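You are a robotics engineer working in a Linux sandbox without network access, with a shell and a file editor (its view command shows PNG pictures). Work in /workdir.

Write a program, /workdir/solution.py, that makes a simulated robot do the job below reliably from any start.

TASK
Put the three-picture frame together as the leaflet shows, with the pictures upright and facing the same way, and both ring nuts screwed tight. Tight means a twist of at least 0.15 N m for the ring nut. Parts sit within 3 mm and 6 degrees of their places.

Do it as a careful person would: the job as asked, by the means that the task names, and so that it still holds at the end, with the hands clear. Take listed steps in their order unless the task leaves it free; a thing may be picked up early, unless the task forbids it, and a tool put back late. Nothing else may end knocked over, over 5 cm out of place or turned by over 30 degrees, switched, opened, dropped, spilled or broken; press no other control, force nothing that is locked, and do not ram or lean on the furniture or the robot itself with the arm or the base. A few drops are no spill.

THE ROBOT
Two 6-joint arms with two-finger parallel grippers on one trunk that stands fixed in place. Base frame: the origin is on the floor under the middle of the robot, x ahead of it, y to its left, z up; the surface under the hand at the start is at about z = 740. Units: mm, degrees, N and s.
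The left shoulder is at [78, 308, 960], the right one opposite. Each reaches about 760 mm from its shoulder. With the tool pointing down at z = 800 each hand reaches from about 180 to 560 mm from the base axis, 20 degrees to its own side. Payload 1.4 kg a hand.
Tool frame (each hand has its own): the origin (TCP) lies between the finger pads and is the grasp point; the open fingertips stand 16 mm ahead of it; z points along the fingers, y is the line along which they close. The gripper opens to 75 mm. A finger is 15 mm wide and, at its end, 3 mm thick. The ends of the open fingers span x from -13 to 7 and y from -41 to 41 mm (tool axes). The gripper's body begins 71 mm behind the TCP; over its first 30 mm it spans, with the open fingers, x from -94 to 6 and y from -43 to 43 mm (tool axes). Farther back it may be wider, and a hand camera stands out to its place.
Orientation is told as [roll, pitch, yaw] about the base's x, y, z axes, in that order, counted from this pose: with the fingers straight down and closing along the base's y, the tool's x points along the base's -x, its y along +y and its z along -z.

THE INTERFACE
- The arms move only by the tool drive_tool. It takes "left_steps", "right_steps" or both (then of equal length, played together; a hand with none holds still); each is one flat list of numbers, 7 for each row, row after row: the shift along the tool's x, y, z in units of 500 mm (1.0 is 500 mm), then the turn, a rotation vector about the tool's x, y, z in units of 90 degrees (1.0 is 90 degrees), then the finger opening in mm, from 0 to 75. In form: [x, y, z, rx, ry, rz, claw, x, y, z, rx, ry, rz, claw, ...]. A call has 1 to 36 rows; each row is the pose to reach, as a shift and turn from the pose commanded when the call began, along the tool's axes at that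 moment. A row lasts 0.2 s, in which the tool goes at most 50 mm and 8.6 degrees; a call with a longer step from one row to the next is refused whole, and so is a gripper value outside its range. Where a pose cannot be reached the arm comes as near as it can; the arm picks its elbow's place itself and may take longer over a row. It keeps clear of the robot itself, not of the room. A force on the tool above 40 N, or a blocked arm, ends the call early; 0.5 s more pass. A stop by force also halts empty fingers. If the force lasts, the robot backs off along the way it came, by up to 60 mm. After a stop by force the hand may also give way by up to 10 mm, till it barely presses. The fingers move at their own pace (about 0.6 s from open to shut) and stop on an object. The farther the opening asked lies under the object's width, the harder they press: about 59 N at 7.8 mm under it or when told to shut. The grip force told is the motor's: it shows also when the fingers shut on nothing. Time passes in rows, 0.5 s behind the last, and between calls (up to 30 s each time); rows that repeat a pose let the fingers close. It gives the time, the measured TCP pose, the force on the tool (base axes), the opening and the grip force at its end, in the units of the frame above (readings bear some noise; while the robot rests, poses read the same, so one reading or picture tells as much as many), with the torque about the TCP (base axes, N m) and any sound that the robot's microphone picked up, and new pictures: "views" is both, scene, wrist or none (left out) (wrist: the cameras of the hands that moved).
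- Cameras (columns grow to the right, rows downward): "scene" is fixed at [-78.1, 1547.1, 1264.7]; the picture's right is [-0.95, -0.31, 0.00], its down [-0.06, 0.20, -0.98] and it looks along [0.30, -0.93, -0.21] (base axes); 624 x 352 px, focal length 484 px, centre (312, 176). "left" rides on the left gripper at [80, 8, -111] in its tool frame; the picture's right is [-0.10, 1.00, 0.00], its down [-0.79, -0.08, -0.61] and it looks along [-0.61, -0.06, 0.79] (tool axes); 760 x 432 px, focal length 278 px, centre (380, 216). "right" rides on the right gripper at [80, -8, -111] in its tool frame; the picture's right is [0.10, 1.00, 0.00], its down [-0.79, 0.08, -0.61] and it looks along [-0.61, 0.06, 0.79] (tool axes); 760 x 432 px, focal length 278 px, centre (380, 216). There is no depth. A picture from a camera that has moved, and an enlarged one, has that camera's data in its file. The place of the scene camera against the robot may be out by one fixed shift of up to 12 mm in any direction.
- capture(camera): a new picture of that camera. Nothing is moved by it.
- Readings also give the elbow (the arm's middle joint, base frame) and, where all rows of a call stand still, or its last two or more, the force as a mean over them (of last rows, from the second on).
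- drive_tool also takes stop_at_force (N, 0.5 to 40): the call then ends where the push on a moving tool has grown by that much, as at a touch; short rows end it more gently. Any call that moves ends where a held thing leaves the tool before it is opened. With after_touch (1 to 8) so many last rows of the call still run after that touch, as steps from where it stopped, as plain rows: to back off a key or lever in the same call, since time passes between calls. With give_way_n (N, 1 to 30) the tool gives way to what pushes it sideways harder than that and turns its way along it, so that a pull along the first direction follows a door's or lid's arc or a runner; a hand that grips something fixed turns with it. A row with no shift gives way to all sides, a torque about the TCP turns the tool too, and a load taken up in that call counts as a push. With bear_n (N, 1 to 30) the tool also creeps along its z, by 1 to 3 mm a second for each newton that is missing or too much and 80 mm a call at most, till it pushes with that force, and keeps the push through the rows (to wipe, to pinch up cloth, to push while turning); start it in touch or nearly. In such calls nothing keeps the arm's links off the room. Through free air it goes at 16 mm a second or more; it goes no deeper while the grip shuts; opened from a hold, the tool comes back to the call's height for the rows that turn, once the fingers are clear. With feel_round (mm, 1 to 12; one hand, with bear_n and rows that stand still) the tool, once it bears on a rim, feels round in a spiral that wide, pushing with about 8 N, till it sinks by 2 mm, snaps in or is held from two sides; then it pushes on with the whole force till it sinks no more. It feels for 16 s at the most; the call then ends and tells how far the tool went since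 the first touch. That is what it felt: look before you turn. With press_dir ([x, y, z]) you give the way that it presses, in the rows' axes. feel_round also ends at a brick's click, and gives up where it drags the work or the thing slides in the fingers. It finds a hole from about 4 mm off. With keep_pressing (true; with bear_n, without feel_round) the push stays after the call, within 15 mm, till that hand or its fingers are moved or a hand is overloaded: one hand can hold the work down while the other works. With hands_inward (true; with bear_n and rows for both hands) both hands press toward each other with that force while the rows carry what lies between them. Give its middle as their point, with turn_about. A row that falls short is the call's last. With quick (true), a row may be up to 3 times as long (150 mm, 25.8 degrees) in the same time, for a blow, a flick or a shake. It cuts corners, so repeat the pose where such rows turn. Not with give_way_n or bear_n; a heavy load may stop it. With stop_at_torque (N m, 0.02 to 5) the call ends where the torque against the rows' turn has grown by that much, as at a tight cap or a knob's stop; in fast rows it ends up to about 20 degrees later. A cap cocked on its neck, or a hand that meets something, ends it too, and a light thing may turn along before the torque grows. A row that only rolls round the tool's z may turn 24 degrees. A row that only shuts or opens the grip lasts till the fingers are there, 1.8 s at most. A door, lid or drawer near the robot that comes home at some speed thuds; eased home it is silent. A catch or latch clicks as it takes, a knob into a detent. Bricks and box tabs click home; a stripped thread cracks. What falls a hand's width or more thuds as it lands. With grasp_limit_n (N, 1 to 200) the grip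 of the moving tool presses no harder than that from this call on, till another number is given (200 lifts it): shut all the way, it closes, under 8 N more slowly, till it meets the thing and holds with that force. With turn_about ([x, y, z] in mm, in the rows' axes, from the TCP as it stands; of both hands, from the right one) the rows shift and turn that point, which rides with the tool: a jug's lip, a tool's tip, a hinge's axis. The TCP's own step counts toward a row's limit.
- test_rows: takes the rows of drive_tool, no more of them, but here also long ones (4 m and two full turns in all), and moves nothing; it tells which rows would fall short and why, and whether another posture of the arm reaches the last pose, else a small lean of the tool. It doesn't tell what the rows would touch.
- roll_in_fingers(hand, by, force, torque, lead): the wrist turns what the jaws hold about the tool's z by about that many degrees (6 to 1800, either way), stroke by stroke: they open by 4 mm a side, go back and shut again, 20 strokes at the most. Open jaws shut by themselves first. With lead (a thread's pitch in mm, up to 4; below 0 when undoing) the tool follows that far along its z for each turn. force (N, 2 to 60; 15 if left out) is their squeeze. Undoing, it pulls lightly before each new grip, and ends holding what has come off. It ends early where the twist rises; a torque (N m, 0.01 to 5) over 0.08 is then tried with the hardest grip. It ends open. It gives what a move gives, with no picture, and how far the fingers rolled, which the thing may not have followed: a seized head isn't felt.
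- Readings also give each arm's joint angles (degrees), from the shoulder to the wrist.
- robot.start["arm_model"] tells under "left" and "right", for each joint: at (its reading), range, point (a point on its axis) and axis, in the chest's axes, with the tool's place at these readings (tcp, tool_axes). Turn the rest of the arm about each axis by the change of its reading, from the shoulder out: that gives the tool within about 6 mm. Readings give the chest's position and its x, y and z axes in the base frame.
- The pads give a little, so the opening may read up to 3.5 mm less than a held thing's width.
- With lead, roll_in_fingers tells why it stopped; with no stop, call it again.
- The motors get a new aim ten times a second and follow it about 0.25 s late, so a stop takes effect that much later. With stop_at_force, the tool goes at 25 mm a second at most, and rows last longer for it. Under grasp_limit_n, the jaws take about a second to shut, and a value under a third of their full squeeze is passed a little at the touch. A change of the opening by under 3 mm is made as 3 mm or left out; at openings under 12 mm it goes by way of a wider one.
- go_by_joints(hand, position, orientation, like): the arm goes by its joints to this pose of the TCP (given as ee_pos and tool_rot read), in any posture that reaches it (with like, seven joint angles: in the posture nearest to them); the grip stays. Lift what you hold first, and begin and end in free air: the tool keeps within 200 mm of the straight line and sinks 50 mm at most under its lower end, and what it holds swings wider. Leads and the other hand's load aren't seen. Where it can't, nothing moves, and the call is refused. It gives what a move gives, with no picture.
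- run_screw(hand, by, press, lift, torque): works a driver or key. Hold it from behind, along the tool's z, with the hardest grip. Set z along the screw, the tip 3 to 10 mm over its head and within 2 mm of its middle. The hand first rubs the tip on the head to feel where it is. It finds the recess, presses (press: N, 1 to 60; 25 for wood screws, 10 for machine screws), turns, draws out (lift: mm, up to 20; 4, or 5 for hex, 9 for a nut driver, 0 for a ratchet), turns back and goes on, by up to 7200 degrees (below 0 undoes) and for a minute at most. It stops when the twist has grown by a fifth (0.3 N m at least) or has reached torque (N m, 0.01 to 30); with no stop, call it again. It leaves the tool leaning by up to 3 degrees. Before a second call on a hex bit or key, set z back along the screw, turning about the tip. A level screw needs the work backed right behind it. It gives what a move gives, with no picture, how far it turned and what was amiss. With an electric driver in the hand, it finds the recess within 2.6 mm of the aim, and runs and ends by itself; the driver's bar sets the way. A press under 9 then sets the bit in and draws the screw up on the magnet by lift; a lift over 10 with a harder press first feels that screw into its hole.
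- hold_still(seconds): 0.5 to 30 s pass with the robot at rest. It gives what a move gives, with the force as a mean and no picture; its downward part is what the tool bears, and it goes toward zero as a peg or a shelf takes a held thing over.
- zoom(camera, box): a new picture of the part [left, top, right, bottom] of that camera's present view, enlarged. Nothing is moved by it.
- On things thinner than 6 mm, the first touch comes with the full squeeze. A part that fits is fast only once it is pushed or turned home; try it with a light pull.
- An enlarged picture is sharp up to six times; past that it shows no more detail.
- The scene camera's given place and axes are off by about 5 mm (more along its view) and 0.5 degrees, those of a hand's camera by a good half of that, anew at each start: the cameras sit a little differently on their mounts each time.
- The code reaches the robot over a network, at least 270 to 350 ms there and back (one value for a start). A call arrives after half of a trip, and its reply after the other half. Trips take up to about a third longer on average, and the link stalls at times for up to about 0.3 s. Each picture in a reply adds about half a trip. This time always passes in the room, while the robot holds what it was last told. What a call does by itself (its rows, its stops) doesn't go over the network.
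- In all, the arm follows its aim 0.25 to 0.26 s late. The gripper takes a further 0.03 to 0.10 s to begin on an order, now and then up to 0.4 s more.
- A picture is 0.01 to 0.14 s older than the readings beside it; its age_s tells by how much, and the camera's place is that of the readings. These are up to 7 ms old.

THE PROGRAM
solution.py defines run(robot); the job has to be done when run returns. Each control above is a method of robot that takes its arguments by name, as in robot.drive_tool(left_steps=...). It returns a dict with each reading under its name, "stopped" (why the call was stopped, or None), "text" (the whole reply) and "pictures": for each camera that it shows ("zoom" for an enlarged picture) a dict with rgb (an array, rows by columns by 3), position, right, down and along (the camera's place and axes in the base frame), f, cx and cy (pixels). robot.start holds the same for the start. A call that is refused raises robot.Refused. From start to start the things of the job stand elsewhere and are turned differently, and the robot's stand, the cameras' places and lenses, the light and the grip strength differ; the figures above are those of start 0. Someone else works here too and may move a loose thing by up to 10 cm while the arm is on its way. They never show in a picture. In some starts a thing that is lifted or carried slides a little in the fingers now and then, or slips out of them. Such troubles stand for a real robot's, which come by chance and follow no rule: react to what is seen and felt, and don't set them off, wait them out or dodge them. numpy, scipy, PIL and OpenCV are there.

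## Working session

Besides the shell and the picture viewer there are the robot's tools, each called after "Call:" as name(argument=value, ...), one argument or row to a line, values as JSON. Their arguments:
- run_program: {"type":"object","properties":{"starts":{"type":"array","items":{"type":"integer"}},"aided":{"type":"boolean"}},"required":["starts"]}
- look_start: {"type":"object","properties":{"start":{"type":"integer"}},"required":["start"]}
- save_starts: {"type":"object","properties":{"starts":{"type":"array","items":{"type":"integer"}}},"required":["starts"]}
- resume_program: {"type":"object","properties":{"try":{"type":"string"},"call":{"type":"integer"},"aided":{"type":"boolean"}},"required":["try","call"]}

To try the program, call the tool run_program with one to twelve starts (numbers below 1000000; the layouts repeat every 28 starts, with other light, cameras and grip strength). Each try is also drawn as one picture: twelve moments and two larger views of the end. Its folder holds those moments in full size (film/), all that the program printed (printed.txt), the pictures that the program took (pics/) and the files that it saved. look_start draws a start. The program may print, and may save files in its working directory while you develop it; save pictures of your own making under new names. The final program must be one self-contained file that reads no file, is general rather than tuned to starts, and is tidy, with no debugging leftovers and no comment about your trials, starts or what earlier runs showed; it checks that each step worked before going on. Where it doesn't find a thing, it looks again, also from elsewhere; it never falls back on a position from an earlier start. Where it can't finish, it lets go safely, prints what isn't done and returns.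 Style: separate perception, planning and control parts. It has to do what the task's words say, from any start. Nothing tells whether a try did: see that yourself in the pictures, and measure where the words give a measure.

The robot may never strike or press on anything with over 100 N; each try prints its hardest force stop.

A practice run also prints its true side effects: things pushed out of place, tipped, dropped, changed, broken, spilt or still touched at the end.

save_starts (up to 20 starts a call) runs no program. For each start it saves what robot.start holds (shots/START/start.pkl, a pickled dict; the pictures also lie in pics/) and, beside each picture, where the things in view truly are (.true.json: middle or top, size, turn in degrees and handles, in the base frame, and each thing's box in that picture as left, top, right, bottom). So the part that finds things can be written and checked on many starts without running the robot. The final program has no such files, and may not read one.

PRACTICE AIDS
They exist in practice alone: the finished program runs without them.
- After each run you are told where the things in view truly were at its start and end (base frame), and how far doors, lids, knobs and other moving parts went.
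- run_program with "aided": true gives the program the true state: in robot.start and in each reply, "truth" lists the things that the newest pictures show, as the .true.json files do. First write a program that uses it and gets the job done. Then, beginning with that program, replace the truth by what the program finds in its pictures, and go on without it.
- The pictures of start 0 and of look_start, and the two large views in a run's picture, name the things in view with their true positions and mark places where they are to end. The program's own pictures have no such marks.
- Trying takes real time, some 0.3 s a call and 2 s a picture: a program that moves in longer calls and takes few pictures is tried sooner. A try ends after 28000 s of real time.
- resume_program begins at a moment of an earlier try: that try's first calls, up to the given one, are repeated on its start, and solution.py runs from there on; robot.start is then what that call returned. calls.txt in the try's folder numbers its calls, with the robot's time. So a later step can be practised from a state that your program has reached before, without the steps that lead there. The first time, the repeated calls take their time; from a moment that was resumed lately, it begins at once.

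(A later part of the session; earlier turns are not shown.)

```bash
cd /workdir; cat src/p60_plan.py src/p61_grips.py
```

```text
# ======================================================================================================================
# Planning: clearance, routes and viewpoints
# ======================================================================================================================

class Trouble(Exception):
    """A step cannot go on as planned."""


Grip = namedtuple("Grip", "tool width opening cost sink final", defaults=[0.0, True])
Move = namedtuple("Move", "cost hand grip place final")

TRUNK = np.array([((-300, -440, 0), (160, 440, 880)), ((-300, -380, 0), (115, 380, 1100))], float)
ARM_BOXES = {1: np.array([((-45, -45, -45), (45, 45, 309))], float), 2: np.array([((-45, -45, -45), (290, 45, 105))], float)}


def box_distance(points, boxes):
    """How far points lie outside the nearest box; below zero inside one."""
    beyond = np.maximum(boxes[:, 0] - points[..., None, :], points[..., None, :] - boxes[:, 1])
    return (np.linalg.norm(np.maximum(beyond, 0), axis=-1) + np.minimum(beyond.max(-1), 0)).min(-1)


def strain(q):
    """How near a posture is to a straight elbow or to the end of a joint's range; infinite where there is none."""
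    room = np.minimum(q - JOINT_RANGES[0], JOINT_RANGES[1] - q) / (15, 15, 45, 15, 15, 12)
    return np.nan_to_num(np.square(np.maximum(1 - room, 0)).sum(-1), nan=np.inf)


def joint_path(side, corners, length=32.0, degrees=6.0):
    """Joint angles, row by row, along straight joint-space legs; the tool starts and stops softly."""
    fine = np.concatenate([np.linspace(a, b, 40)[bool(k):] for k, (a, b) in enumerate(zip(corners, corners[1:]))])
    steps = offset(tool_at(side, fine[:-1]), tool_at(side, fine[1:]))
    rows = np.r_[0, np.cumsum(np.maximum(np.linalg.norm(steps[:, :3], axis=1) / length, np.linalg.norm(steps[:, 3:], axis=1) / degrees))]
    pace = np.ones(int(rows[-1]) + 3)
    pace[[0, -1]], pace[[1, -2]] = 0.3, 0.7
    marks = np.cumsum(pace) / pace.sum() * rows[-1]
    return np.stack([np.interp(marks, rows, column) for column in fine.T], 1)


class Planner:
    """Finds poses and routes that are within reach and clear of everything on the map."""
    DETOUR = 0.45

    def __init__(self, world):
        self.world = world

    def clearance(self, T, balls, but=()):
        """For each pose, the gap between balls that ride on it and the table and the things that are not carried."""
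        points = apply(T, balls[:, :3])
        gap = points[..., 2] - TABLE + FLOOR_GIVE
        for thing in self.world.things:
            if thing not in but and not isinstance(thing.carrier, Hand):
                local = apply(inv(thing.pose), points)
                around = np.array([thing.kind.bounds[:, 0].min(0), thing.kind.bounds[:, 1].max(0)])
                near = np.all((local > around[0] - 90) & (local < around[1] + 90), -1)
                gap[near] = np.minimum(gap[near], box_distance(local[near], thing.kind.bounds))
        return (gap - balls[:, 3]).min(-1)

    def elbow_room(self, hand, q):
        """For each posture, the gap between the hand with its forearm and the rest of the robot."""
        poses = hand.links(q)
        balls = gripper_balls(hand.opening)[::3]
        forearm = np.array([(x, 0, 55) for x in (60, 130, 190, 245)], float)
        points = np.concatenate([apply(poses[:, 6], balls[:, :3]), apply(poses[:, 2], forearm)], 1)
        other = next(h for h in self.world.hands.values() if h is not hand)
        theirs = other.links(other.joints)
        bulk = np.array([((-94, -62, -260), (110, 62, -50)), ((-60, -50, -50), (8, 50, 16))], float)
        gap = np.min([box_distance(apply(inv(theirs[k]), points), boxes) for k, boxes in {6: bulk, **ARM_BOXES}.items()], 0)
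        gap = (gap - np.r_[balls[:, 3], [45] * 4]).min(1)
        return np.minimum(gap, (box_distance(points[:, :-4], TRUNK) - balls[:, 3]).min(1))

    def bulk(self, hand):
        """The balls of a hand and of what it carries."""
        loads = [np.c_[apply(t.place, t.kind.balls[:, :3]), t.kind.balls[:, 3]] for t in self.world.things if t.carrier is hand]
        return np.concatenate([gripper_balls(hand.opening)] + loads)

    def raised(self, hand, q, height):
        """Postures that take the tool straight up, and draw it in toward the shoulder where it has to be."""
        T = tool_at(hand.side, q)
        inward = unit((shoulder(hand.side) - T[:3, 3]) * (1, 1, 0))
        for drawn in (0, 0.3, 0.6, 1.0):
            way = joints_for(hand.side, pose(np.outer(np.linspace(0, height, 1 + height // 25), drawn * inward + EZ)) @ T)
            if np.isfinite(way).all():
                return [q, *way[1:]]
        return [q]

    def route(self, hand, goal):
        """Joint angles that lead to the posture `goal`, over the things if the straight way is not clear."""
        if not np.isfinite(goal).all():
            raise Trouble(f"the {hand.side} arm cannot reach")
        start, balls = hand.joints, self.bulk(hand)
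        ends = np.minimum(self.clearance(hand.tool_at(np.array([start, goal])), balls), 20)
        options = []
        for first, last in sorted(itertools.product((0, 50, 100, 150), repeat=2), key=sum):
            corners = self.raised(hand, start, first) + self.raised(hand, goal, last)[::-1]
            probe = joint_path(hand.side, corners, 8.0, 3.0)
            poses = hand.tool_at(probe)
            aside = [np.linalg.norm(poses[:, :2, 3] - poses[k, :2, 3], axis=1) + np.abs(probe - probe[k])[:, 4:].max(1) for k in (0, -1)]
            wanted = np.minimum(np.minimum(ends[0] + 0.3 * aside[0], ends[1] + 0.3 * aside[1]) - 2, 20) - 20 * (aside[0] < 5)
            short = max((wanted - self.clearance(poses, balls)).max(), (15 - self.elbow_room(hand, probe[::3])).max())
            if short <= 0:
                return joint_path(hand.side, corners)
            options.append((short, corners))
        short, corners = min(options, key=lambda option: option[0])
        note('ROUTE short', short)
        if short > 10:
            raise Trouble(f"the {hand.side} arm has no clear way")
        return joint_path(hand.side, corners)

    def viewpoint(self, hand, point, distance, wanted=None, room=25.0):
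        """A posture in which the camera sees a point past the fingertips, if given looking along `wanted`."""
        azimuth = np.degrees(np.arctan2(*(point - shoulder(hand.side))[1::-1]))
        swing, lean, roll, far = (g.ravel() for g in np.meshgrid(np.arange(-90, 91, 30), np.arange(-10, 71, 10),
                                                                 np.arange(-90, 91, 30), (1.0, 1.25, 1.6)))
        R = turn(2, azimuth + swing) @ turn(1, -lean) @ turn(2, roll) @ FINGERS_DOWN
        ray = unit(np.array([-0.36, 0, 1]))
        poses = pose(point) @ R @ pose(-hand.mount[:3, 3] - np.outer(distance * far, ray))
        q = hand.joints_for(poses)
        cost = 0.5 * strain(q) + np.abs(q - hand.joints).max(1) / 150 + 2 * (far - 1)
        cost += 3 * (1 - ((R[:, :3, :3] @ ray) @ unit(np.atleast_2d((0.5, 0, -1) if wanted is None else wanted)).T).max(1))
        balls = self.bulk(hand)
        screens = [(hand.camera @ seen, boxes, grow) for seen, boxes, grow in self.world.blockers(hand, hand)]
        for k in np.argsort(np.nan_to_num(cost, nan=np.inf))[:min(200, np.isfinite(cost).sum())]:
            back = inv(poses[k] @ hand.mount)
            sight = apply(back, [point])
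            if (self.clearance(poses[k:k + 1], balls)[0] > room and self.elbow_room(hand, q[k:k + 1])[0] > 40
                    and not hidden(sight - 30 * unit(sight), [(back @ T, boxes, grow) for T, boxes, grow in screens])[0]):
                return q[k]
        raise Trouble(f"the {hand.side} camera cannot be brought there")

    def effort(self, hand, places, grips, but=(), gap=3.0):
        """How awkward each grip is on a thing at these places (the first is where it is taken or let go), with the
        hand's way in and way up; infinite where it is impossible."""
        tools = stack([places])[None] @ stack([grip.tool for grip in grips])[:, None]
        ways = np.concatenate([tools, tools[:, :1] @ shift(z=-45), shift(z=25) @ tools[:, -1:]], 1)
        strains = strain(hand.joints_for(ways))
        cost = strains.mean(1) + 3 * strains[:, :-2].max(1)
        for k in np.flatnonzero(np.isfinite(cost)):
            balls = gripper_balls(grips[k].opening)
            room = min(self.clearance(ways[k], balls, but).min(), self.clearance(ways[k, :1], gripper_balls(grips[k].width + 6), but)[0],
                       (box_distance(apply(ways[k], balls[:, :3]), TRUNK) - balls[:, 3]).min() - 12)
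            cost[k] += np.inf if room < gap else 0.2 * np.exp((gap - room) / 5)
        return cost

    def next_move(self, thing, grips, goals, spots=(), shunned=(), brush=()):
        """The first move on the easiest way to one of the goals, by way of spots on the table where that is needed:
        the cost of the whole way, the hand, the grip, and where to put the thing. Tool poses near the shunned
        ones have failed before; at the goal the hand may touch the things `brush`."""
        hands = list(self.world.hands.values())
        own = [thing] + [rider for rider in self.world.things if rider.carrier is thing]

        def efforts(places, but):
            return np.array([[self.effort(hand, place, grips, but) for hand in hands] for place in places])

        here = efforts([thing.pose], [thing])[0] + [grip.cost for grip in grips]
        for tool in shunned:
            here += 0.5 * np.exp(-np.square(offset(tool, thing.pose @ stack([grip.tool for grip in grips])) / 20).sum(1))
        keep = [k for k, grip in enumerate(grips) if grip.final or k in np.argsort(here.min(0))[:12]]
        grips, here = [grips[k] for k in keep], here[:, keep]
        base = np.array([grip.cost if grip.final else np.inf for grip in grips])
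        places, there, rest = list(goals), efforts(goals, own + list(brush)) + np.where(np.isfinite(base), 0, np.inf), np.zeros(len(goals))
        if (here + there).min() > self.DETOUR and len(spots):
            places, there = places + list(spots), np.concatenate([there, efforts(spots, own)])
            rest = np.r_[rest, np.full(len(spots), np.inf)]
            for _ in range(3):
                onward = (there + rest[:, None, None]).min(0) + base
                rest[len(goals):] = (there[len(goals):] + onward).min((1, 2)) + self.DETOUR
        total = here + there + rest[:, None, None]
        place, hand, grip = np.unravel_index(total.argmin(), total.shape)
        return Move(total.min(), hands[hand], grips[grip], stack([places[place]])[0], place < len(goals))


def grip_at(point, frame, lean, bite=0.0):
    """The tool's pose with its fingers `lean` degrees off the frame's -z, and `point` `bite` mm ahead of the TCP."""
    return pose(point) @ frame @ turn(1, -lean) @ FINGERS_DOWN @ shift(z=-bite)


def post_grips(beside_rod):
    """Grips across the grooves, across the faces and, shallow enough to stay in front of a rod, on the near flange."""
    by_grooves = [Grip(grip_at((0, 0, 70), turn(2, yaw), lean), 17.9, 42, (lean - 15) ** 2 / 4000 + 0.4 * (lean < 0), final=not beside_rod)
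                  for yaw in (0, 180) for lean in range(-30, 51, 10)]
    by_faces = [Grip(grip_at((0, 0, 70), turn(2, yaw), lean), 20.0, 42, 0.1 + (lean - 5) ** 2 / 2500 + 0.4 * (lean < 0), final=lean >= 0)
                for yaw in (90, 270) for lean in range(-30, 51, 10)]
    by_flange = [Grip(grip_at((0, 0, 74), turn(2, yaw) @ shift(x=-back), lean), 17.9, 42, 0.1 + (lean - 30) ** 2 / 4000)
                 for yaw in (0, 180) for lean, back in ((35, 19), (45, 17), (55, 17))]
    return by_grooves + by_faces + by_flange * beside_rod


def card_grips():
    return [Grip(grip_at((0, 0, 60), np.eye(4), lean, 8), 70.0, WIDEST, (lean - 25) ** 2 / 5000) for lean in range(10, 61, 5)]


def head_grips():
    return [Grip(grip_at((0, 0, 8), turn(2, yaw) @ shift(x=along), lean, 9.7 + lean / 10), 34.0, 56, (lean - 20) ** 2 / 5000 + (along / 40) ** 2)
            for yaw in (90, 270) for along in (0, -15, -30) for lean in range(0, 41, 5)]


def lying_tool(point, frame, lean, width, height):
    """The tool's pose on a point of a nut that lies as LYING tells, with the lowest fingertip this high."""
    tool = grip_at(apply(LYING, point), frame, lean, 10)
    tips = apply(tool, gripper_balls(width + 6)[:, :3])
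    lowest = tips[np.abs(tips[:, 2] - tips[:, 2].min()) < 0.5].mean(0)
    aside = (apply(LYING, point) - lowest) @ frame[:3, 0] * frame[:3, 0] * (1, 1, 0) * min(abs(lean) / 30, 1) * (0.6 if lean > 0 else 0.3)
    return inv(LYING) @ pose(aside) @ shift(z=height - lowest[2]) @ tool


def lying_nut_grips():
    """Grips across the barrel, the higher ones for a nut next to a rim, and across the edges of the ring."""
    grips = []
    for yaw, skew, lean, roll in itertools.product((0, 180), (-30, -15, 0, 15, 30), (-12, 0, 15, 30, 42), (-30, -15, 0, 15, 30)):
        for height in (1.5, 6.5) if abs(roll) < 20 else (1.0,):
            tool = lying_tool((0, 0, 6), turn(2, yaw + skew) @ turn(0, roll), lean, 16.0, height - 0.1 * abs(roll) * (height > 5))
            cost = (lean ** 2 + 3 * roll ** 2 + 4 * skew ** 2) / 12000 + 0.3 * (height > 5)
            grips.append(Grip(tool, 16.0 + abs(skew) / 8, 30, cost, 0.0, skew == 0 and abs(roll) < 20 and height < 5))
    return grips + [Grip(lying_tool(RING, turn(2, 0), -32, 24.0, 0.7), 24.0, 42, 0.15, 1.5)]


def standing_nut_grips():
    return [turning_grip(yaw, lean) for yaw in (0, 70, 90, 110, 180, 250, 270, 290) for lean in (10, 20, 30, 40)]


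def turning_grip(yaw, lean):
    """A grip from above on an upright nut: on its barrel, or at a yaw of 0 or 180 on the edges of its ring."""
    return Grip(grip_at((0, 0, 7), turn(2, yaw), lean, 16), 16.0 if yaw % 180 else 24.0, 44, lean ** 2 / 8000 + 0.1 * (yaw % 180 == 0))
```

```bash
cd /workdir; cat src/p70_ctrl.py
```

```text
# ======================================================================================================================
# Control: the link to the robot, and arms that make up for their own friction
# ======================================================================================================================

class Link:
    """Makes the calls, and hands every reading on to the map."""

    def __init__(self, robot, world):
        self.robot, self.world = robot, world
        self.read(robot.start)

    def call(self, control, **arguments):
        try:
            reply = getattr(self.robot, control)(**arguments)
        except self.robot.Refused as refusal:
            raise Trouble(f"{control} was refused: {refusal}") from refusal
        self.read(reply)
        return reply

    def read(self, reply):
        for side, hand in self.world.hands.items():
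            if side + "_ee_pos" not in reply:
                continue
            q = np.delete(np.array(reply[side + "_joint angles"], float), 2)
            tool = pose(reply[side + "_ee_pos"], Rotation.from_euler("xyz", reply[side + "_tool_rot"], degrees=True).as_matrix())
            J = joint_jacobian(side, q)
            q += np.linalg.solve(J.T @ J + 0.5 * np.eye(6), J.T @ offset(tool_at(side, q), tool @ FINGERS_DOWN))
            if hand.reading is not None:
                hand.play = np.clip(hand.play - (q - hand.reading) / 0.15, -1, 1)
                self.world.moved(hand, np.abs(q - hand.reading).max())
            hand.reading, hand.opening = q, float(reply[side + "_grip_width"])


class Arm:
    """Moves one hand. A joint stops short of its command by a lag that depends on the way it last went;
    the commands lead by that lag, which is learned as the arm moves."""
    FRICTION = np.array([0.38, 0.8, 0.68, 0.42, 0.42, 0.4])
    CREEP_GAIN = np.array([0.3, 0.3, 0.3, 1, 1, 0.7])

    def __init__(self, link, hand):
        self.link, self.hand, self.side = link, hand, hand.side
        self.commanded, self.jaws = None, WIDEST
        self.centre, self.band = np.zeros(6), self.FRICTION.copy()
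        self.synchronise()

    def synchronise(self):
        """Gives the arm an absolute command, so that the rows that follow start from a known pose."""
        q = np.clip(self.hand.reading + self.centre, *JOINT_RANGES)
        self.commanded = tool_at(self.side, q)
        angles = Rotation.from_matrix((self.commanded @ inv(FINGERS_DOWN))[:3, :3]).as_euler("xyz", degrees=True)
        self.link.call("go_by_joints", hand=self.side, position=self.commanded[:3, 3].tolist(), orientation=angles.tolist(),
                       like=np.insert(q, 2, 0).tolist())

    def send(self, poses, jaws=None, **options):
        """Commands these poses, a row each. Any stop is trouble, unless it only tells that something shifted in the
        jaws as they moved."""
        standing, self.jaws = jaws is not None, self.jaws if jaws is None else float(jaws)
        poses = stepped(stack([self.commanded, poses]), 45, 8)
        while len(poses):
            rows = np.c_[offset(self.commanded, poses) / (500, 500, 500, 90, 90, 90), np.full(len(poses), self.jaws)][:36]
            rows = rows[np.maximum.accumulate(np.linalg.norm(rows[:, 3:6], axis=1)) < 1.9]
            reply = self.link.call("drive_tool", **{self.side + "_steps": rows.ravel().tolist()}, **options)
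            self.commanded, poses = poses[len(rows) - 1], poses[len(rows):]
            astray = np.linalg.norm(self.commanded[:3, 3] - tool_at(self.side, self.hand.reading)[:3, 3]) > 35
            if reply["stopped"] or astray:
                self.synchronise()
                if not standing:
                    raise Trouble(f"the {self.side} arm was stopped: {reply['stopped'] or 'it fell short'}")
                return self.link.call("drive_tool", **{self.side + "_steps": [0, 0, 0, 0, 0, 0, self.jaws] * 3})
        return reply

    def follow(self, path, learn=0.4, **options):
        """Takes the joints along a path. Where nothing is in the way, the share `learn` of the miss corrects the lag,
        and so does the creeping of joints that were to stay still."""
        hand, path = self.hand, np.asarray(path, float)
        if not np.isfinite(path).all():
            raise Trouble(f"the {self.side} arm cannot reach")
        anchor = start = hand.joints
        way, run, aims = np.zeros(6), np.zeros(6), []
        for q in path:
            going = np.abs(q - anchor) > np.where(way == np.sign(q - anchor), 0.0, 0.03)
            turned = going & (np.sign(q - anchor) != way)
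            run = np.where(turned, 0, run) + going * np.abs(q - anchor)
            way, anchor = np.where(going, np.sign(q - anchor), way), np.where(going, q, anchor)
            aims.append(anchor + way * self.band * np.interp(run, (0, 0.1, 0.8, 2), (0.2, 0.62, 0.8, 1)))
        reply = self.send(tool_at(self.side, np.array(aims) + self.centre), **options)
        hand.play = np.where(run > 1.0, -way, hand.play)
        short = learn * np.clip(anchor - hand.joints, -1, 1) * (run > 0.5)
        crept = np.clip(hand.joints - start, -1, 1) * (run == 0) * (learn > 0)
        self.centre += 0.8 * short - self.CREEP_GAIN * (crept + 0.3 * self.band * np.clip(crept / 0.2, -1, 1) ** 3)
        self.band = np.clip(self.band + 0.2 * short * way, 0.6 * self.FRICTION, 1.5 * self.FRICTION)
        return reply

    def glide(self, *goals, pace=6.0, about=(0, 0, 0), **options):
        """Goes through the tool poses on straight lines for the tool's point `about`, by `pace` mm a row.
        A wrist joint that would only stick and slip is held still, and the big joints make up for it."""
        hand, point = self.hand, pose(about)
        poses = stepped(stack([hand.pose, *goals]) @ point, pace, min(0.6 * pace, 5.0)) @ inv(point)
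        path = np.clip(hand.joints_for(poses, loosely=True), *JOINT_RANGES)
        if np.abs(offset(poses, hand.tool_at(path))).max() > 8:
            raise Trouble(f"the {self.side} arm cannot reach")
        still = (np.abs(path - hand.joints).max(0) < 0.55) & (np.arange(6) > 2)
        J = (adjoint(inv(point)) @ joint_jacobian(self.side, hand.joints))[:3]
        withheld = (path - hand.joints) * still
        path = path - withheld + np.pad(withheld @ np.linalg.solve(J[:, :3], J).T, ((0, 0), (0, 3)))
        return self.follow(path, **options)

    def trim(self, step):
        """Turns some joints by small angles. Each swings out first, so that it always comes in from the same side."""
        out = -np.array([1.2, 1.8, 1.8, 2, 2, 2.5]) * (step != 0)
        self.follow(self.hand.joints + step + np.outer((0.7, 1, 1, 0.75, 0.5, 0.3, 0.15, 0.05, 0), out), learn=0.45)

    def dip(self, degrees):
        """Lowers the tool by the shoulder alone: the other joints stay stuck, so the way is known exactly."""
        self.follow(self.hand.joints + np.outer((0.6, 1), degrees * np.eye(6)[1]), learn=0)

    def set_jaws(self, opening, rows=3, **options):
        return self.send(stack([self.commanded] * rows), opening, **options)


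class Eye:
    """Takes pictures with one hand's camera and corrects the map by them."""

    def __init__(self, link, hand):
        self.link, self.world, self.hand = link, link.world, hand
        first = Shot(link.robot.start["pictures"][hand.side])
        self.focal, self.size = first.f, first.size

    def shoot(self, points=None, margin=12.0):
        """The whole picture, or the closest enlargement that shows these points with a margin in mm."""
        if points is not None:
            seen = apply(inv(self.hand.camera), np.reshape(points, (-1, 3)))
            pixels = self.focal * seen[:, :2] / np.maximum(seen[:, 2:], 1) + self.size / 2
            rim = self.focal * margin / max(seen[:, 2].min(), 50)
            half = self.size / 2 * max(1 / 6, ((np.ptp(pixels, axis=0) + 2 * rim) / self.size).max())
            if half[0] < 0.42 * self.size[0]:
                middle = np.clip((pixels.min(0) + pixels.max(0)) / 2, half, self.size - half)
                reply = self.link.call("zoom", camera=self.hand.side, box=np.r_[middle - half, middle + half].tolist())
                return Shot(reply["pictures"]["zoom"])
        return Shot(self.link.call("capture", camera=self.hand.side)["pictures"][self.hand.side])

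    def trial(self, shot, body, shape=None):
        """Fits a thing where it is expected. The fit agrees if enough of the outline lies there, and the thing
        counts as found if enough of it shows as well."""
        seen, _, doubt = self.world.expect(body, self.hand)
        shape = shape or body.kind.shape
        fit = fit_shape(shape, seen, shot, self.world.blockers(self.hand, body), doubt + shape.error)
        step = offset(seen, fit.seen)
        fit.agrees = fit.support > max(0.55, 0.95 - 0.05 * fit.pieces) and step @ np.linalg.solve(doubt + shape.error, step) < 60
        fit.found = fit.agrees and fit.pieces >= 8
        return fit

    def fit(self, shot, body, shape=None):
        """Fits a thing, and corrects the map if the fit agrees."""
        fit = self.trial(shot, body, shape)
        if fit.agrees:
            self.world.saw(body, self.hand, fit, (shape or body.kind.shape).error)
        return fit
```

```bash
cd /workdir; cat src/p80_skills.py
```

```text
# ======================================================================================================================
# Control: skills
# ======================================================================================================================

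Lookout = namedtuple("Lookout", "hand joints")


def sparing_step(J, miss):
    """The step that mends most of a miss with the fewest joints, since each joint that moves adds its own error."""
    count = J.shape[1]
    masks = lattice(*[(0, 1)] * count)[1:]
    steps = np.array([-np.linalg.solve((J * mask).T @ (J * mask) + 0.05 * np.eye(count), (J * mask).T @ miss) for mask in masks])
    return np.clip(steps[np.argmin(np.linalg.norm(miss + steps @ J.T, axis=1) + 0.3 * masks.sum(1))], -3, 3)


class Worker:
    """Looks at things, takes them, carries them and lowers them into places."""

    def __init__(self, robot):
        self.world = Map()
        self.link, self.planner = Link(robot, self.world), Planner(self.world)
        self.left, self.right = self.hands = tuple(self.world.hands.values())
        self.arms = {hand: Arm(self.link, hand) for hand in self.hands}
        self.eyes = {hand: Eye(self.link, hand) for hand in self.hands}
        self.move, self.home, self.shunned = None, None, []

    def other(self, hand):
        return self.left if hand is self.right else self.right

    def go(self, hand, q):
        self.arms[hand].follow(self.planner.route(hand, q))

    def park(self, hand):
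        q = joints_for(hand.side, shift(260, -430 * SENSE[hand.side], 1000) @ FINGERS_DOWN)
        if np.abs(q - hand.joints).max() > 3:
            self.go(hand, q)

    def calibrate(self, hand):
        """Finds where the camera sits on the hand, from the fingers that it sees."""
        for opening in (30, 48):
            self.arms[hand].set_jaws(opening)
            shot = self.eyes[hand].shoot(apply(hand.pose, [(0, -opening / 2, 5), (0, opening / 2, 5)]))
            self.eyes[hand].fit(shot, hand, finger_shape(hand.opening))

    def look(self, hand, thing, *others, frame=None, margin=10.0):
        """Fits a thing, and others with it, in the closest picture of it (or of the points `frame`) that the camera
        gives from where it is. Tells whether the thing was found."""
        shot = self.eyes[hand].shoot(apply(thing.pose, thing.kind.balls[:, :3]) if frame is None else frame, margin)
        return [self.eyes[hand].fit(shot, body).found for body in (*others, thing)][-1]

    def look_from(self, lookouts, frames, thing, *others, margin=10.0):
        """The same for several frames from each lookout; a lookout without joint angles is where its hand is."""
        def way(lookout):
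            return 0 if lookout.joints is None else np.abs(lookout.joints - lookout.hand.joints).max()

        found = []
        for lookout in sorted(lookouts, key=way):
            if way(lookout) > 3:
                self.go(*lookout)
            found.append(any([self.look(lookout.hand, thing, *others, frame=frame, margin=margin) for frame in frames]))
        return found

    def take(self, hand, thing, grip):
        arm = self.arms[hand]
        self.park(self.other(hand))
        arm.set_jaws(grip.opening, 1)
        self.go(hand, hand.joints_for(thing.pose @ grip.tool @ shift(z=-45)))
        self.shunned.append(thing.pose @ grip.tool)
        if not self.look(hand, thing, margin=15):
            self.world.loosen(thing, spread([3] * 3, [3] * 3))
            if not self.look(hand, thing, margin=25):
                raise Trouble(f"the {thing.kind.name} is not where it was")
        room = min((grip.opening - grip.width) / 2 - 1.5, 3.0)
        for _ in range(4):
            arm.glide(thing.pose @ grip.tool @ shift(z=-22), pace=8, learn=0.7)
            self.look(hand, thing)
            note('  near', offset(thing.pose @ grip.tool @ shift(z=-22), hand.pose))
            if abs(offset(hand.pose, thing.pose @ grip.tool @ shift(z=-22))[1]) < room:
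                break
            arm.glide(thing.pose @ grip.tool @ shift(z=-40), pace=10, learn=0)
        arm.glide(shift(z=-grip.sink) @ thing.pose @ grip.tool, pace=7, learn=0)
        for rider in self.world.things:
            if rider.carrier is thing:
                self.world.hand_over(rider, None)
        miss, self.home = offset(thing.pose @ grip.tool, hand.pose), thing.pose
        arm.set_jaws(0, 2)
        note('take', thing.kind.name, hand.side, 'miss', miss, 'width', hand.opening)
        if not -5.0 < hand.opening - grip.width < 1.5:
            raise Trouble(f"the {thing.kind.name} is not in the fingers")
        lever = adjoint(grip.tool)
        self.world.put(thing, inv(grip.tool @ nudge(miss * (1, 0, 1, 0, 1, 0))), lever @ (spread(2, 1, 2, 5, 8, 5) if thing.kind is NUT else spread(1, 0.3, 1, 0.4, 1.5, 0.4)) @ lever.T, hand)
        arm.glide(shift(z=25) @ hand.pose, pace=8, learn=0)
        self.check_hold(thing)
        self.shunned.pop()

    def check_hold(self, thing, *others, lookouts=(), frames=(None,)):
        """Looks at a thing in the fingers, where it may have slid."""
        lever = adjoint(inv(thing.place))
        for slide, margin in ((spread(0.3, 0.05, 0.3, 0.1, 0.5, 0.1), 10), (spread(4, 0.3, 4, 1, 8, 1), 25)):
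            self.world.loosen(thing, lever @ slide @ lever.T)
            found = self.look_from(lookouts or [Lookout(thing.carrier, None)], frames, thing, *others, margin=margin)
            if all(found):
                break
        if not any(found):
            raise Trouble(f"the {thing.kind.name} is not seen in the fingers")

    def carry(self, thing, place):
        self.go(thing.carrier, thing.carrier.joints_for(place @ inv(thing.place)))

    def let_go(self, thing, opening, base=None):
        hand = thing.carrier
        self.world.hand_over(thing, base)
        self.world.loosen(thing, spread([1] * 3, [1] * 3))
        self.arms[hand].set_jaws(opening, 3)
        self.arms[hand].glide(hand.pose @ shift(z=-40), pace=10, learn=0)

    def put_down(self, thing, place, opening):
        hand = thing.carrier
        self.carry(thing, shift(z=20) @ place)
        self.check_hold(thing)
        for depth in (5, 9, 13):
            self.arms[hand].glide(shift(z=-depth) @ place @ inv(thing.place), pace=4, learn=0)
            note('put down', depth, thing.pose[:3, 3] - place[:3, 3])
            if thing.pose[2, 3] - place[2, 3] > 2.5 - depth:
                break
        self.let_go(thing, opening)

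    def fetch(self, thing, grips, goals, spots=(), brush=()):
        """Gets a thing into a hand in such a way that it can be brought to one of the goals."""
        for _ in range(5):
            if thing.carrier is None:
                self.move = move = self.planner.next_move(thing, grips, goals, spots, self.shunned, brush)
                note('move', thing.kind.name, '%.2f' % move.cost, move.hand.side, 'lean %.0f' % (180 - tilt_of(move.grip.tool)), move.grip.width, move.place[:3, 3], move.final)
                if not np.isfinite(move.cost):
                    break
                self.take(move.hand, thing, move.grip)
            if self.move.final:
                return self.move
            self.put_down(thing, self.move.place, self.move.grip.opening)
            self.world.loosen(thing, spread([1] * 3, [2] * 3))
            self.look(self.move.hand, thing)
        raise Trouble(f"no way was found to take the {thing.kind.name}")

    def held(self):
        return next((thing for thing in self.world.things if isinstance(thing.carrier, Hand)), None)

    def draw_clear(self, hand):
        """Takes a hand straight up, till it is clear of everything along with what it holds."""
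        poses = shift(z=np.arange(0.0, 121, 10)) @ hand.pose
        poses = poses[np.minimum.accumulate(np.isfinite(hand.joints_for(poses)).all(1))]
        clear = np.flatnonzero(self.planner.clearance(poses, self.planner.bulk(hand)) > 15) if len(poses) else []
        if len(poses) > 1 and 0 not in clear:
            self.arms[hand].glide(poses[clear[0] if len(clear) else -1], pace=8, learn=0)

    def aim(self, thing, base, place, points, look, within, height=8.0):
        """Hovers a held thing over its pose `place` on `base`, such that a dip of the shoulder brings its `points`
        `within` so many mm (along x and y) of where they are then. `look()` brings the map up to date.
        Returns the degrees of dip for each mm, and the height that the thing hovers at."""
        hand = thing.carrier
        arm, joints = self.arms[hand], [0, 1, 2, 5][:2 + len(points)]

        def misses(q):
            now, lower = (apply(inv(base.pose) @ hand.tool_at(q + dip * np.eye(6)[1]) @ thing.place, points) for dip in (0, 1))
            away = now - apply(place, points)
            aside = (away - (lower - now) * away[:, 2:] / (lower - now)[:, 2:])[:, :2]
            return np.r_[(aside / within).ravel(), (away[:, 2].min() - height) / 3], (now - lower)[:, 2].mean()

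        def askew():
            now = inv(base.pose) @ thing.pose
            return np.abs(offset(place, now)[3:]).max() > 2.5 or np.ptp(apply(now, points)[:, 2]) > 6

        fresh = False
        for trims in range(15):
            if trims == 0 or askew():
                arm.glide(*(base.pose @ shift(z=np.array([height + 10, height + 2])) @ place @ inv(thing.place)),
                          about=apply(thing.place, points).mean(0), learn=0.7)
                note('  level', offset(base.pose @ place, thing.pose)[3:], arm.centre)
            else:
                miss = misses(hand.joints)[0]
                J = np.array([misses(hand.joints + 0.1 * np.eye(6)[k])[0] - miss for k in joints]).T / 0.1
                step, before = np.eye(6)[joints].T @ sparing_step(J, miss), hand.joints
                arm.trim(step)
                note('      trim', step, hand.joints - before - step)
            if trims == 0 or trims % 5 == 4 or np.abs(misses(hand.joints)[0]).max() < 1 + 0.06 * trims:
                look()
                fresh = True
            miss, sink = misses(hand.joints)
            note('  aim', trims, 'seen' if fresh else '    ', miss[:-1].reshape(-1, 2).ravel() * np.tile(within, len(points)), 'h %.1f' % (height + 3 * miss[-1]), offset(base.pose @ place, thing.pose)[3:])
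            fresh = False
            if np.abs(miss).max() < 1 + 0.06 * trims and not askew():
                break
        if np.abs(miss).max() > 3:
            raise Trouble(f"the {thing.kind.name} cannot be brought over its place")
        return 1 / sink, height + 3 * miss[-1]

    def peck(self, thing, base, place, points, look, within, depth):
        rate, height = self.aim(thing, base, place, points, look, within)
        self.arms[thing.carrier].dip(rate * (height + depth))
        note('  PECK c%d' % CALLS[0], *(apply(inv(base.pose) @ thing.pose, points) - apply(place, points)))
        return rate

    def lower(self, thing, base, places, about=(0, 0, 0), pace=4.0):
        self.arms[thing.carrier].glide(*(base.pose @ stack(places) @ inv(thing.place)), about=apply(thing.place, about), pace=pace, learn=0)
```

```bash
cd /workdir; cat src/p85_survey.py src/p99_run.py; head -c 14000 src/p90_job.py
```

```text
# ======================================================================================================================
# Control: taking stock of the table
# ======================================================================================================================

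class Surveyor(Worker):
    """Looks over the table, from one outlook after another, till all things of the job are on the map."""
    STOCK = {FOOT: 1, LEAFLET: 1, HEAD: 1, POST: 4, CARD: 3, TRAY: 2, NUT: 2}
    # For the left hand, and mirrored for the right one: the TCP's place, its forward lean and its yaw.
    OUTLOOKS = (((330, 90, 1010, 18, -10), (300, 340, 1020, 12, 0), (350, 280, 1000, 28, 0)),
                ((420, 200, 960, 15, -20), (280, 430, 980, 25, -15), (430, 300, 960, 20, 0)),
                ((270, 200, 990, 0, 0), (360, 20, 980, 10, -25), (300, 480, 1000, 10, 20), (400, 420, 980, 30, 10)))

    def __init__(self, robot):
        super().__init__(robot)
        self.strayed = set()

    def every(self, kind):
        return [thing for thing in self.world.things if thing.kind is kind]

    def missing(self):
        return [kind for kind, count in self.STOCK.items() if len(self.every(kind)) < count]

    def loose(self, kind):
        """The things of a kind that are not yet part of the frame."""
        return [thing for thing in self.every(kind) if not isinstance(thing.carrier, Thing)]

    def survey(self):
        """Forgets what stands on the table, apart from the frame, and finds it anew."""
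        for thing in [thing for thing in self.world.things if thing.carrier is None and thing.kind not in (FOOT, HOLDER)]:
            self.world.remove(thing)
        self.shunned, self.strayed = self.shunned[-6:], set(self.hands)
        for outlooks in self.OUTLOOKS:
            for hand in self.hands:
                for x, y, z, lean, yaw in outlooks:
                    if self.missing() or outlooks is self.OUTLOOKS[0]:
                        side = -SENSE[hand.side]
                        self.go(hand, joints_for(hand.side, shift(x, side * y, z) @ turn(2, side * yaw) @ turn(1, -lean) @ FINGERS_DOWN))
                        self.scan(hand)
                self.park(hand)
        self.strayed.clear()
        for thing in [thing for thing in self.world.things if thing.kind in (POST, CARD, HEAD) and thing.carrier is None]:
            self.world.rests(thing, (0, 0, 0), self.floor_under(thing), 0.5)
        for tray in self.every(TRAY):
            for y in (-40, 50) * bool(tray.pose[1, 3] > 0):
                self.world.add(PEG, turn(2, 180 * (tray.pose[0, 0] < 0)) @ shift(70, y, 5), 1e-4 * np.eye(6), tray)

    def floor_under(self, thing):
        return TABLE + 5 * any(np.all(np.abs(apply(inv(tray.pose), thing.pose[:3, 3])[:2]) < (160, 100)) for tray in self.every(TRAY))

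    def inspect(self, thing):
        """Finds a small thing anew from close by, along with what is around it."""
        point = apply(thing.pose, thing.kind.middle)
        hand = self.left if point[1] > 0 else self.right
        self.park(self.other(hand))
        self.world.remove(thing)
        for wanted in ((0.5, 0, -1), (0.4, 0.7, -1), (0.4, -0.7, -1)):
            self.go(hand, self.planner.viewpoint(hand, point, 260, np.array(wanted), 50))
            self.scan(hand)
            if thing.kind not in self.missing():
                return self.every(thing.kind)[-1]
        raise Trouble(f"the {thing.kind.name} is not where it was")

    def scan(self, hand):
        """Checks the large things that are known in the hand's whole picture, and looks for the missing ones.
        The foot rail comes first, since all else is placed against it."""
        shot = self.eyes[hand].shoot()
        overview, kinds = Overview(shot, hand.camera), [FOOT, HEAD, POST, TRAY, LEAFLET]
        if hand in self.strayed:
            if not (self.orient(hand, overview) if self.every(FOOT) else self.seek(hand, overview, FOOT)):
                return
            self.strayed.remove(hand)
            kinds.remove(FOOT)
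        for thing in [thing for kind in kinds for thing in self.every(kind) if kind is not POST or thing.carrier is None]:
            if np.linalg.norm(thing.pose[:3, 3] - hand.camera[:3, 3]) < Overview.RANGE:
                self.eyes[hand].fit(shot, thing)
        for kind in self.missing():
            self.seek(hand, overview, kind)

    def orient(self, hand, overview):
        """Ties a hand to the foot rail, though either of them may be far from where the map has it."""
        eye, foot, clue, memory = self.eyes[hand], self.every(FOOT)[0], CLUES[FOOT], self.world.memory()

        def trial(ground):
            self.world.recall(memory)
            if ground is not None:
                if foot.carrier:
                    self.world.loosen(foot.carrier, spread(60, 60, 0, 0, 0, 15))
                self.world.glimpsed(foot, hand, ground @ clue.rests[0], 1.3 * clue.step, clue.spin)
            fit = eye.trial(overview.shot, foot)
            note('ORIENT', hand.side, ground is not None and ground[:2, 3], fit.support, fit.pieces, fit.found)
            return fit.support * fit.found * (fit.pieces >= clue.pieces) - 0.04 * (ground is not None)

        grounds, scores = [None], [trial(None)]
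        while len(grounds) < 4 and max(scores) < 0.75:
            self.world.recall(memory)
            ground = overview.guess(clue, hand.camera, self.world.blockers(hand)[:2], grounds[1:])
            if ground is None:
                break
            grounds.append(ground)
            scores.append(trial(ground))
        if max(scores) < 0.6:
            self.world.recall(memory)
            return False
        trial(grounds[np.argmax(scores)])
        return eye.fit(overview.shot, foot).found

    def seek(self, hand, overview, kind):
        """Looks closely at the likely places for things of a kind; tells whether all of them are known then."""
        tried = []
        while kind in self.missing() and len(tried) < 8:
            ground = self.guess(hand, overview, kind, tried)
            if ground is None:
                break
            tried.append(ground)
            self.discover(hand, kind, ground)
        return kind not in self.missing()

    def guess(self, hand, overview, kind, tried):
        """The likeliest place for a thing that is neither tried nor taken by a known thing."""
        back = inv(hand.camera)
        blockers = self.world.blockers(hand)[:2] + [(back @ thing.pose, thing.kind.bounds, 3.0) for thing in self.world.things if thing.kind is not TRAY]
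        taken = tried + [thing.pose for thing in self.every(kind) if kind is TRAY]
        return overview.guess(CLUES[kind], hand.camera, blockers, taken)

    def suppose(self, hand, kind, ground, rest):
        """Puts a thing on the map as it was glimpsed, with the holder, collar or stand that it comes in."""
        clue, lever = CLUES[kind], adjoint(inv(rest))
        thing = self.world.add(kind, ground @ rest, lever @ spread(1000, 1000, clue.give, clue.sway, clue.sway, 300) @ lever.T)
        self.world.glimpsed(thing, hand, thing.pose, 1.3 * clue.step, clue.spin)
        if kind in SUPPORTS:
            self.world.add(SUPPORTS[kind], np.eye(4), 1e-4 * np.eye(6), thing)
        return thing

    def discover(self, hand, kind, ground):
        """Looks closely at a place where a thing may be, and keeps the thing on the map if its outline is there."""
        eye, clue, fits = self.eyes[hand], CLUES[kind], []
        shot = eye.shoot(np.concatenate([apply(ground @ rest, corners_of(box)) for rest in clue.rests for box in kind.bounds]), 12)
        for rest in clue.rests:
            thing = self.suppose(hand, kind, ground, rest)
            fits.append(eye.trial(shot, thing))
            self.world.remove(thing)
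        fit, rest = max(zip(fits, clue.rests), key=lambda pair: pair[0].found * pair[0].support * pair[0].pieces / (pair[0].pieces + 10))
        note_discovery(hand, kind, shot, ground, fit, fits, hand.camera @ fit.seen @ inv(rest), self.world.blockers(hand))
        if fit.found and fit.support > clue.support and fit.pieces >= clue.pieces:
            turned = yaw_of(inv(ground) @ hand.camera @ fit.seen @ inv(rest))
            thing = self.suppose(hand, kind, ground @ turn(2, turned), rest)
            self.world.saw(thing, hand, fit, kind.shape.error)
            if kind is CARD:
                thing.hue = art_hue(shot, fit.seen)


def run(robot):
    job = Assembly(robot)
    steps = job.steps()
    while steps and job.attempt(steps[0][1]):
        step_done(job, steps[0][0])
        steps.pop(0)
    job.leave()
    print("Not done: " + "; ".join(name for name, _ in steps) + "." if steps else "The frame is put together.")
# ======================================================================================================================
# The job
# ======================================================================================================================

PICTURE_PLACES = {"flower": 81.1, "elephant": 0.0, "fish": -81.1}
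HOLDER_PLAY = spread(0.35, 0.5, 0.05, 0.03, 0.2, 0.1)
TURNING_FORCE = 30
TIGHT_READING = 0.45


class Assembly(Surveyor):
    """The steps of the leaflet."""

    def __init__(self, robot):
        super().__init__(robot)
        self.foot, self.holder, self.standing, self.nuts, self.pictures = None, None, {}, {}, dict(PICTURE_PLACES)

    def steps(self):
        """What is to be done, in order. The first nut waits just over the head rail, so that it does not lever the
        rail's other end up."""
        return [("finding the parts", self.take_stock),
                *[(f"post {k + 1}", partial(self.set_post, SOCKETS[socket])) for k, socket in enumerate((1, 0, 2, 3))],
                *[(f"picture {k + 1}", self.set_card) for k in range(3)],
                ("the head rail", self.set_head),
                ("putting on the right ring nut", partial(self.set_nut, -ROD)),
                ("running down the right ring nut", partial(self.screw, -ROD, False)),
                ("putting on the left ring nut", partial(self.set_nut, ROD)),
                ("tightening the left ring nut", partial(self.screw, ROD, True)),
                ("tightening the right ring nut", partial(self.screw, -ROD, True))]

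    def attempt(self, step):
        """Does a step, and starts it again after trouble; tells whether it was done."""
        for count in range(5):
            try:
                if count:
                    self.recover(keep=count % 2)
                step()
                return True
            except Trouble as trouble:
                print(f"Trouble: {trouble}.")
                note('TROUBLE c%d' % CALLS[0], trouble); on_trouble(self)
        return False

    def recover(self, keep):
        """Brings the hands clear and the map up to date. With `keep`, what is still in the fingers stays there."""
        thing = self.held()
        if thing and thing.carrier.opening < self.move.grip.width - 9:
            self.world.remove(thing)
            thing = None
        for hand in self.hands:
            if not thing or thing.carrier is not hand:
                self.arms[hand].set_jaws(np.clip(hand.opening + 15, 40, WIDEST) if self.arms[hand].jaws < 20 else self.arms[hand].jaws, grasp_limit_n=200)
            self.world.jolted(hand)
            self.draw_clear(hand)
        if thing and keep:
            return self.check_hold(thing)
        if thing:
            self.put_away(thing)
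        for hand in self.hands:
            self.park(hand)
            self.world.distrust(hand)
        if self.foot:
            self.survey()

    def put_away(self, thing):
        """Puts a held thing down on a free spot, or else where it was taken."""
        hand, grip = thing.carrier, self.move.grip._replace(tool=inv(thing.place))
        spots = self.spots(thing, LYING if tilt_of(self.home) > 45 else np.eye(4)) if thing.kind in (POST, NUT) else []
        costs = [self.planner.effort(hand, spot, [grip], [thing])[0] for spot in spots]
        self.put_down(thing, [*spots, self.home][np.argmin([*costs, 3.0])], grip.opening)

    def leave(self):
        """Lets go of everything and takes the hands out of the way."""
        for _ in range(2):
            try:
                thing = self.held()
                for hand in self.hands:
                    if self.arms[hand].jaws < 20 and not (thing and thing.carrier is hand):
                        self.arms[hand].set_jaws(60)
                    self.draw_clear(hand)
                if thing:
                    self.put_away(thing)
                for hand in self.hands:
                    self.park(hand)
                return
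            except Trouble as trouble:
                print(f"Trouble: {trouble}.")

    def part(self, kind):
        """The loose things of a kind; only the one in the fingers if there is one."""
        things = self.loose(kind)
        if not things:
            raise Trouble(f"no {kind.name} is to be seen")
        return [thing for thing in things if thing.carrier] or things

    def take_stock(self):
        for hand in self.hands:
            self.park(hand)
            self.calibrate(hand)
        self.survey()
        if not self.every(FOOT):
            raise Trouble("the foot rail is not to be seen")
        foot = self.every(FOOT)[0]
        for hand in self.hands:
            for slant in (0.7, 0.1):
                side = SENSE[hand.side]
                self.go(hand, self.planner.viewpoint(hand, foot.pose[:3, 3] - (0, 60 * side, 0), 260, np.array([0.5, slant * side, -1])))
                self.eyes[hand].fit(self.eyes[hand].shoot(), foot)
            self.park(hand)
        self.foot, self.holder = foot, self.every(HOLDER)[0]
        self.world.hand_over(self.holder, None)
        self.world.put(foot, np.eye(4), HOLDER_PLAY, self.holder)
        report(self)

    def spots(self, thing, rest):
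        """Free places, near the holder and in the trays, where a thing may be put down to take it anew."""
        places = [self.foot.pose @ shift(x, y, TABLE - RAIL_TOP) for x, y in ((-105, -70), (-105, 0), (-105, 70), (110, 0))]
        places += [tray.pose @ shift(x, y, 5) for tray in self.every(TRAY) if tray.pose[1, 3] > 0 for x, y in ((20, 5), (110, 5))]
        free = self.planner.clearance(stack(places), np.array([(0, 0, 36, 32.0)]), [thing]) > 0
        return [place @ turn(2, yaw) @ rest for place in stack(places)[free] for yaw in range(0, 360, 45)]

    def bumped(self, hand):
        """After a touch on the frame, which has some play in its holder."""
        self.world.jolted(hand)
        self.world.put(self.foot, np.eye(4), HOLDER_PLAY, self.holder)

    def watch(self, thing, frames, others, sights=()):
        """Sets up two views of the place on the frame where a held thing is to go in: the holding hand's and one
        across it, or else the free hand's along two sights. Returns two ways to look from them: at the thing
        in the fingers, and at the thing let go."""
        hand, watcher = thing.carrier, self.other(thing.carrier)
        frames = [apply(self.foot.pose, corners_of(box)) for box in frames]
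        point, lookouts = np.mean(frames, (0, 1)), [] if sights else [Lookout(hand, None)]
        across = unit(np.cross(point - hand.camera[:3, 3], EZ))
        for wanted in sights or [np.array([across, -across]) - 0.4 * EZ]:
            with suppress(Trouble):
                joints = self.planner.viewpoint(watcher, point, 270 if sights else 230, np.array(wanted), 18)
                self.go(watcher, joints)
                lookouts.append(Lookout(watcher, joints))
                note('  view', unit(point - hand.camera[:3, 3]), point - watcher.camera[:3, 3], 'q', hand.joints)
                shot = self.eyes[watcher].shoot()
                for body in others:
                    self.eyes[watcher].fit(shot, body)
        shot = self.eyes[hand].shoot()
        for body in others:
            self.eyes[hand].fit(shot, body)
        return (partial(self.check_hold, thing, *others, lookouts=lookouts, frames=frames),
                partial(self.look_from, lookouts, frames, thing, *others))

    def set_post(self, y):
        """Tips a post so that a corner dips into the socket, slides that into the socket's corner, and rights it."""
        foot, outer = self.foot, abs(y) > 100
        grips = post_grips(outer)
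        seats = [foot.pose @ shift(0, y, -SOCKET_DEPTH) @ stack([np.eye(4), shift(z=20) @ turn(1, 6)]) @ turn(2, yaw) for yaw in (0, 180)]
        loose = self.part(POST)
        costs = [self.planner.next_move(post, grips, seats, (), self.shunned, [foot]).cost for post in loose]
        post = loose[np.argmin(np.minimum(costs, 2) + [np.linalg.norm(post.pose[:3, 3] - seats[0][0, :3, 3]) / 1000 for post in loose])]
        move = self.fetch(post, grips, seats, self.spots(post, np.eye(4)), [foot])
        hand, facing = move.hand, turn(2, 0 if (inv(foot.pose) @ move.place)[0, 0] > 0 else 180)
        seat = shift(0, y, -SOCKET_DEPTH) @ facing
        side = -np.sign(y) if outer else SENSE[hand.side]
        corner = np.array([10, 9 * side, 0])

        def tipped(dx, dy, height, tilt=6):
            return shift(dx, y + side * dy, height) @ pose(corner) @ turn(1, tilt) @ turn(0, -side * tilt) @ pose(-corner) @ facing

        def press(*stroke):
            self.lower(post, foot, [tipped(*step) for step in stroke], apply(facing, corner))
            note('    corner', stroke[-1], corner_at(), offset(foot.pose @ seat, post.pose)[3:], np.array(LOG[-1]['F']))

        def corner_at():
            return (apply(inv(foot.pose) @ post.pose @ facing, corner) - corner - (0, y, 0)) * (1, side, 1)

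        self.carry(post, foot.pose @ shift(z=28) @ tipped(-3, -3, 0))
        look, _ = self.watch(post, [((-12, y - 25, -10), (12, y + 25, 75))], [foot])
        for _ in range(5):
            self.peck(post, foot, tipped(-3, -3, 0), apply(facing, [corner]), look, (1.3, 1.3), 4)
            push = np.full(2, 2.0)
            for _ in range(3):
                press((*push, corner_at()[2] - 2.5))
                if corner_at()[2] < -3.5 or corner_at()[:2].max() > 3.5 or corner_at()[:2].min() > -0.3:
                    break
                push += 3 * (corner_at()[:2] < -0.3)
            if corner_at()[:2].max() < 3.5:
                press((*push, -8, 3))
                press((*push / 2, -12, 0), (0, 0, -13, 0))
            self.bumped(hand)
            look()
            note('  seen', offset(foot.pose @ seat, post.pose))
            if offset(foot.pose @ seat, post.pose)[2] < 3.5:
                break
            self.arms[hand].glide(shift(z=22) @ hand.pose, pace=8, learn=0)
        else:
            raise Trouble("the post does not go into its socket")
        self.let_go(post, 29 if outer and move.grip.width < 19 else move.grip.opening, foot)
        self.look(hand, post, foot)
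        note('POST', y, offset(foot.pose @ seat, post.pose), truth_of('grooved post', post.pose[:3, 3] + (0, 0, 43)))
        self.world.put(post, seat, spread(0.25, 0.25, 0.1, 0.1, 0.1, 1.0), foot)
        self.standing[y] = post

    def sway(self, post):
        """Posts stand loosely in their sockets; one that is touched may lean."""
        upright = next(shift(0, y, -SOCKET_DEPTH) for y, other in self.standing.items() if other is post)
        self.world.put(post, upright @ turn(2, 0 if post.place[0, 0] > 0 else 180), spread(0.25, 0.25, 0.1, 2.5, 2.5, 1.0), self.foot)

    def set_card(self):
        """Sets the nearest picture where the leaflet has it."""
        card = min(self.part(CARD), key=lambda card: card.pose[0, 3])
        name = min(self.pictures, key=lambda name: abs(wrap(card.hue - ART_HUES[name])))
        foot, top, y = self.foot, 86 - SOCKET_DEPTH, self.pictures[name]
        posts = [self.standing[s] for s in SOCKETS if abs(s - y) < 45]
        hand = self.fetch(card, card_grips(), [foot.pose @ shift(0, y, np.array([32, top + 20]))]).hand
        corners = np.array([(0, -35, 0), (0, 35, 0)], float)

        def in_grooves():
            for post in posts:
                self.sway(post)
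            look()
            gaps = []
            for post in posts:
                edge = apply(inv(post.pose) @ card.pose, [(0, 35 * np.sign(post.place[1, 3] - y), z) for z in (0, 70)])
                gaps.append(edge[0] + (edge[1] - edge[0]) * (86 - edge[0, 2]) / (edge[1, 2] - edge[0, 2]))
                gaps[-1][2] = edge[0, 2] - 86
            note('  grooves', *gaps, *[offset(foot.pose, p.pose @ turn(2, 0 if p.place[0, 0] > 0 else 180))[3:5] for p in posts])
            return np.all(np.abs(gaps)[:, :2] < (2.5, 8.2)) and np.max(np.array(gaps)[:, 2]) < -1.5

        self.carry(card, foot.pose @ shift(0, y, top + 28))
        look, _ = self.watch(card, [((-10, y - 50, top - 30), (10, y + 50, top + 70))], [foot, *posts])
        for _ in range(8):
            look()
            a, b = (apply(inv(foot.pose) @ post.pose, (0, 0, 86)) for post in posts)
            mouth = shift(*(a + b)[:2] / 2, top) @ turn(2, np.degrees(np.arctan2(a[0] - b[0], b[1] - a[1])))
            note('  mouth', a, b)
            self.peck(card, foot, mouth, corners, look, (0.5, 0.4), 4.5)
            if in_grooves():
                self.lower(card, foot, [shift(0, y, top - 16)])
                if in_grooves():
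                    break
            self.lower(card, foot, [shift(0, y, top + 20)], pace=8)
        else:
            raise Trouble("the picture does not go into the grooves")
        self.arms[hand].glide(foot.pose @ shift(0, y, 33) @ inv(card.place), pace=5, learn=0)
        note('card in', offset(foot.pose @ shift(0, y, 0), card.pose))
        del self.pictures[name]
        self.let_go(card, WIDEST, foot)
        self.world.put(card, shift(0, y, 0), spread(0.6, 0.6, 3, 0.3, 0.5, 0.7), foot)
        for post in posts:
            self.sway(post)
        self.look(hand, card, foot, *posts)
        note('CARD', y, offset(foot.pose @ shift(0, y, 0), card.pose), *[offset(foot.pose, p.pose @ turn(2, 0 if p.place[0, 0] > 0 else 180))[3:5] for p in posts])

    def set_head(self):
        foot, head = self.foot, self.part(HEAD)[0]
        move = self.fetch(head, head_grips(), [foot.pose @ shift(z=np.array([70, 120])) @ turn(2, yaw) for yaw in (0, 180)])
        hand, facing = move.hand, turn(2, 0 if (inv(foot.pose) @ move.place)[0, 0] > 0 else 180)
        side, holes = -SENSE[hand.side], np.array([(0, -ROD, 0), (0, ROD, 0)])

        def heights():
            self.bumped(hand)
            look()
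            note('  ends', *(apply(inv(foot.pose) @ head.pose @ facing, holes) - holes))
            return apply(inv(foot.pose) @ head.pose, holes)[:, 2]

      
```

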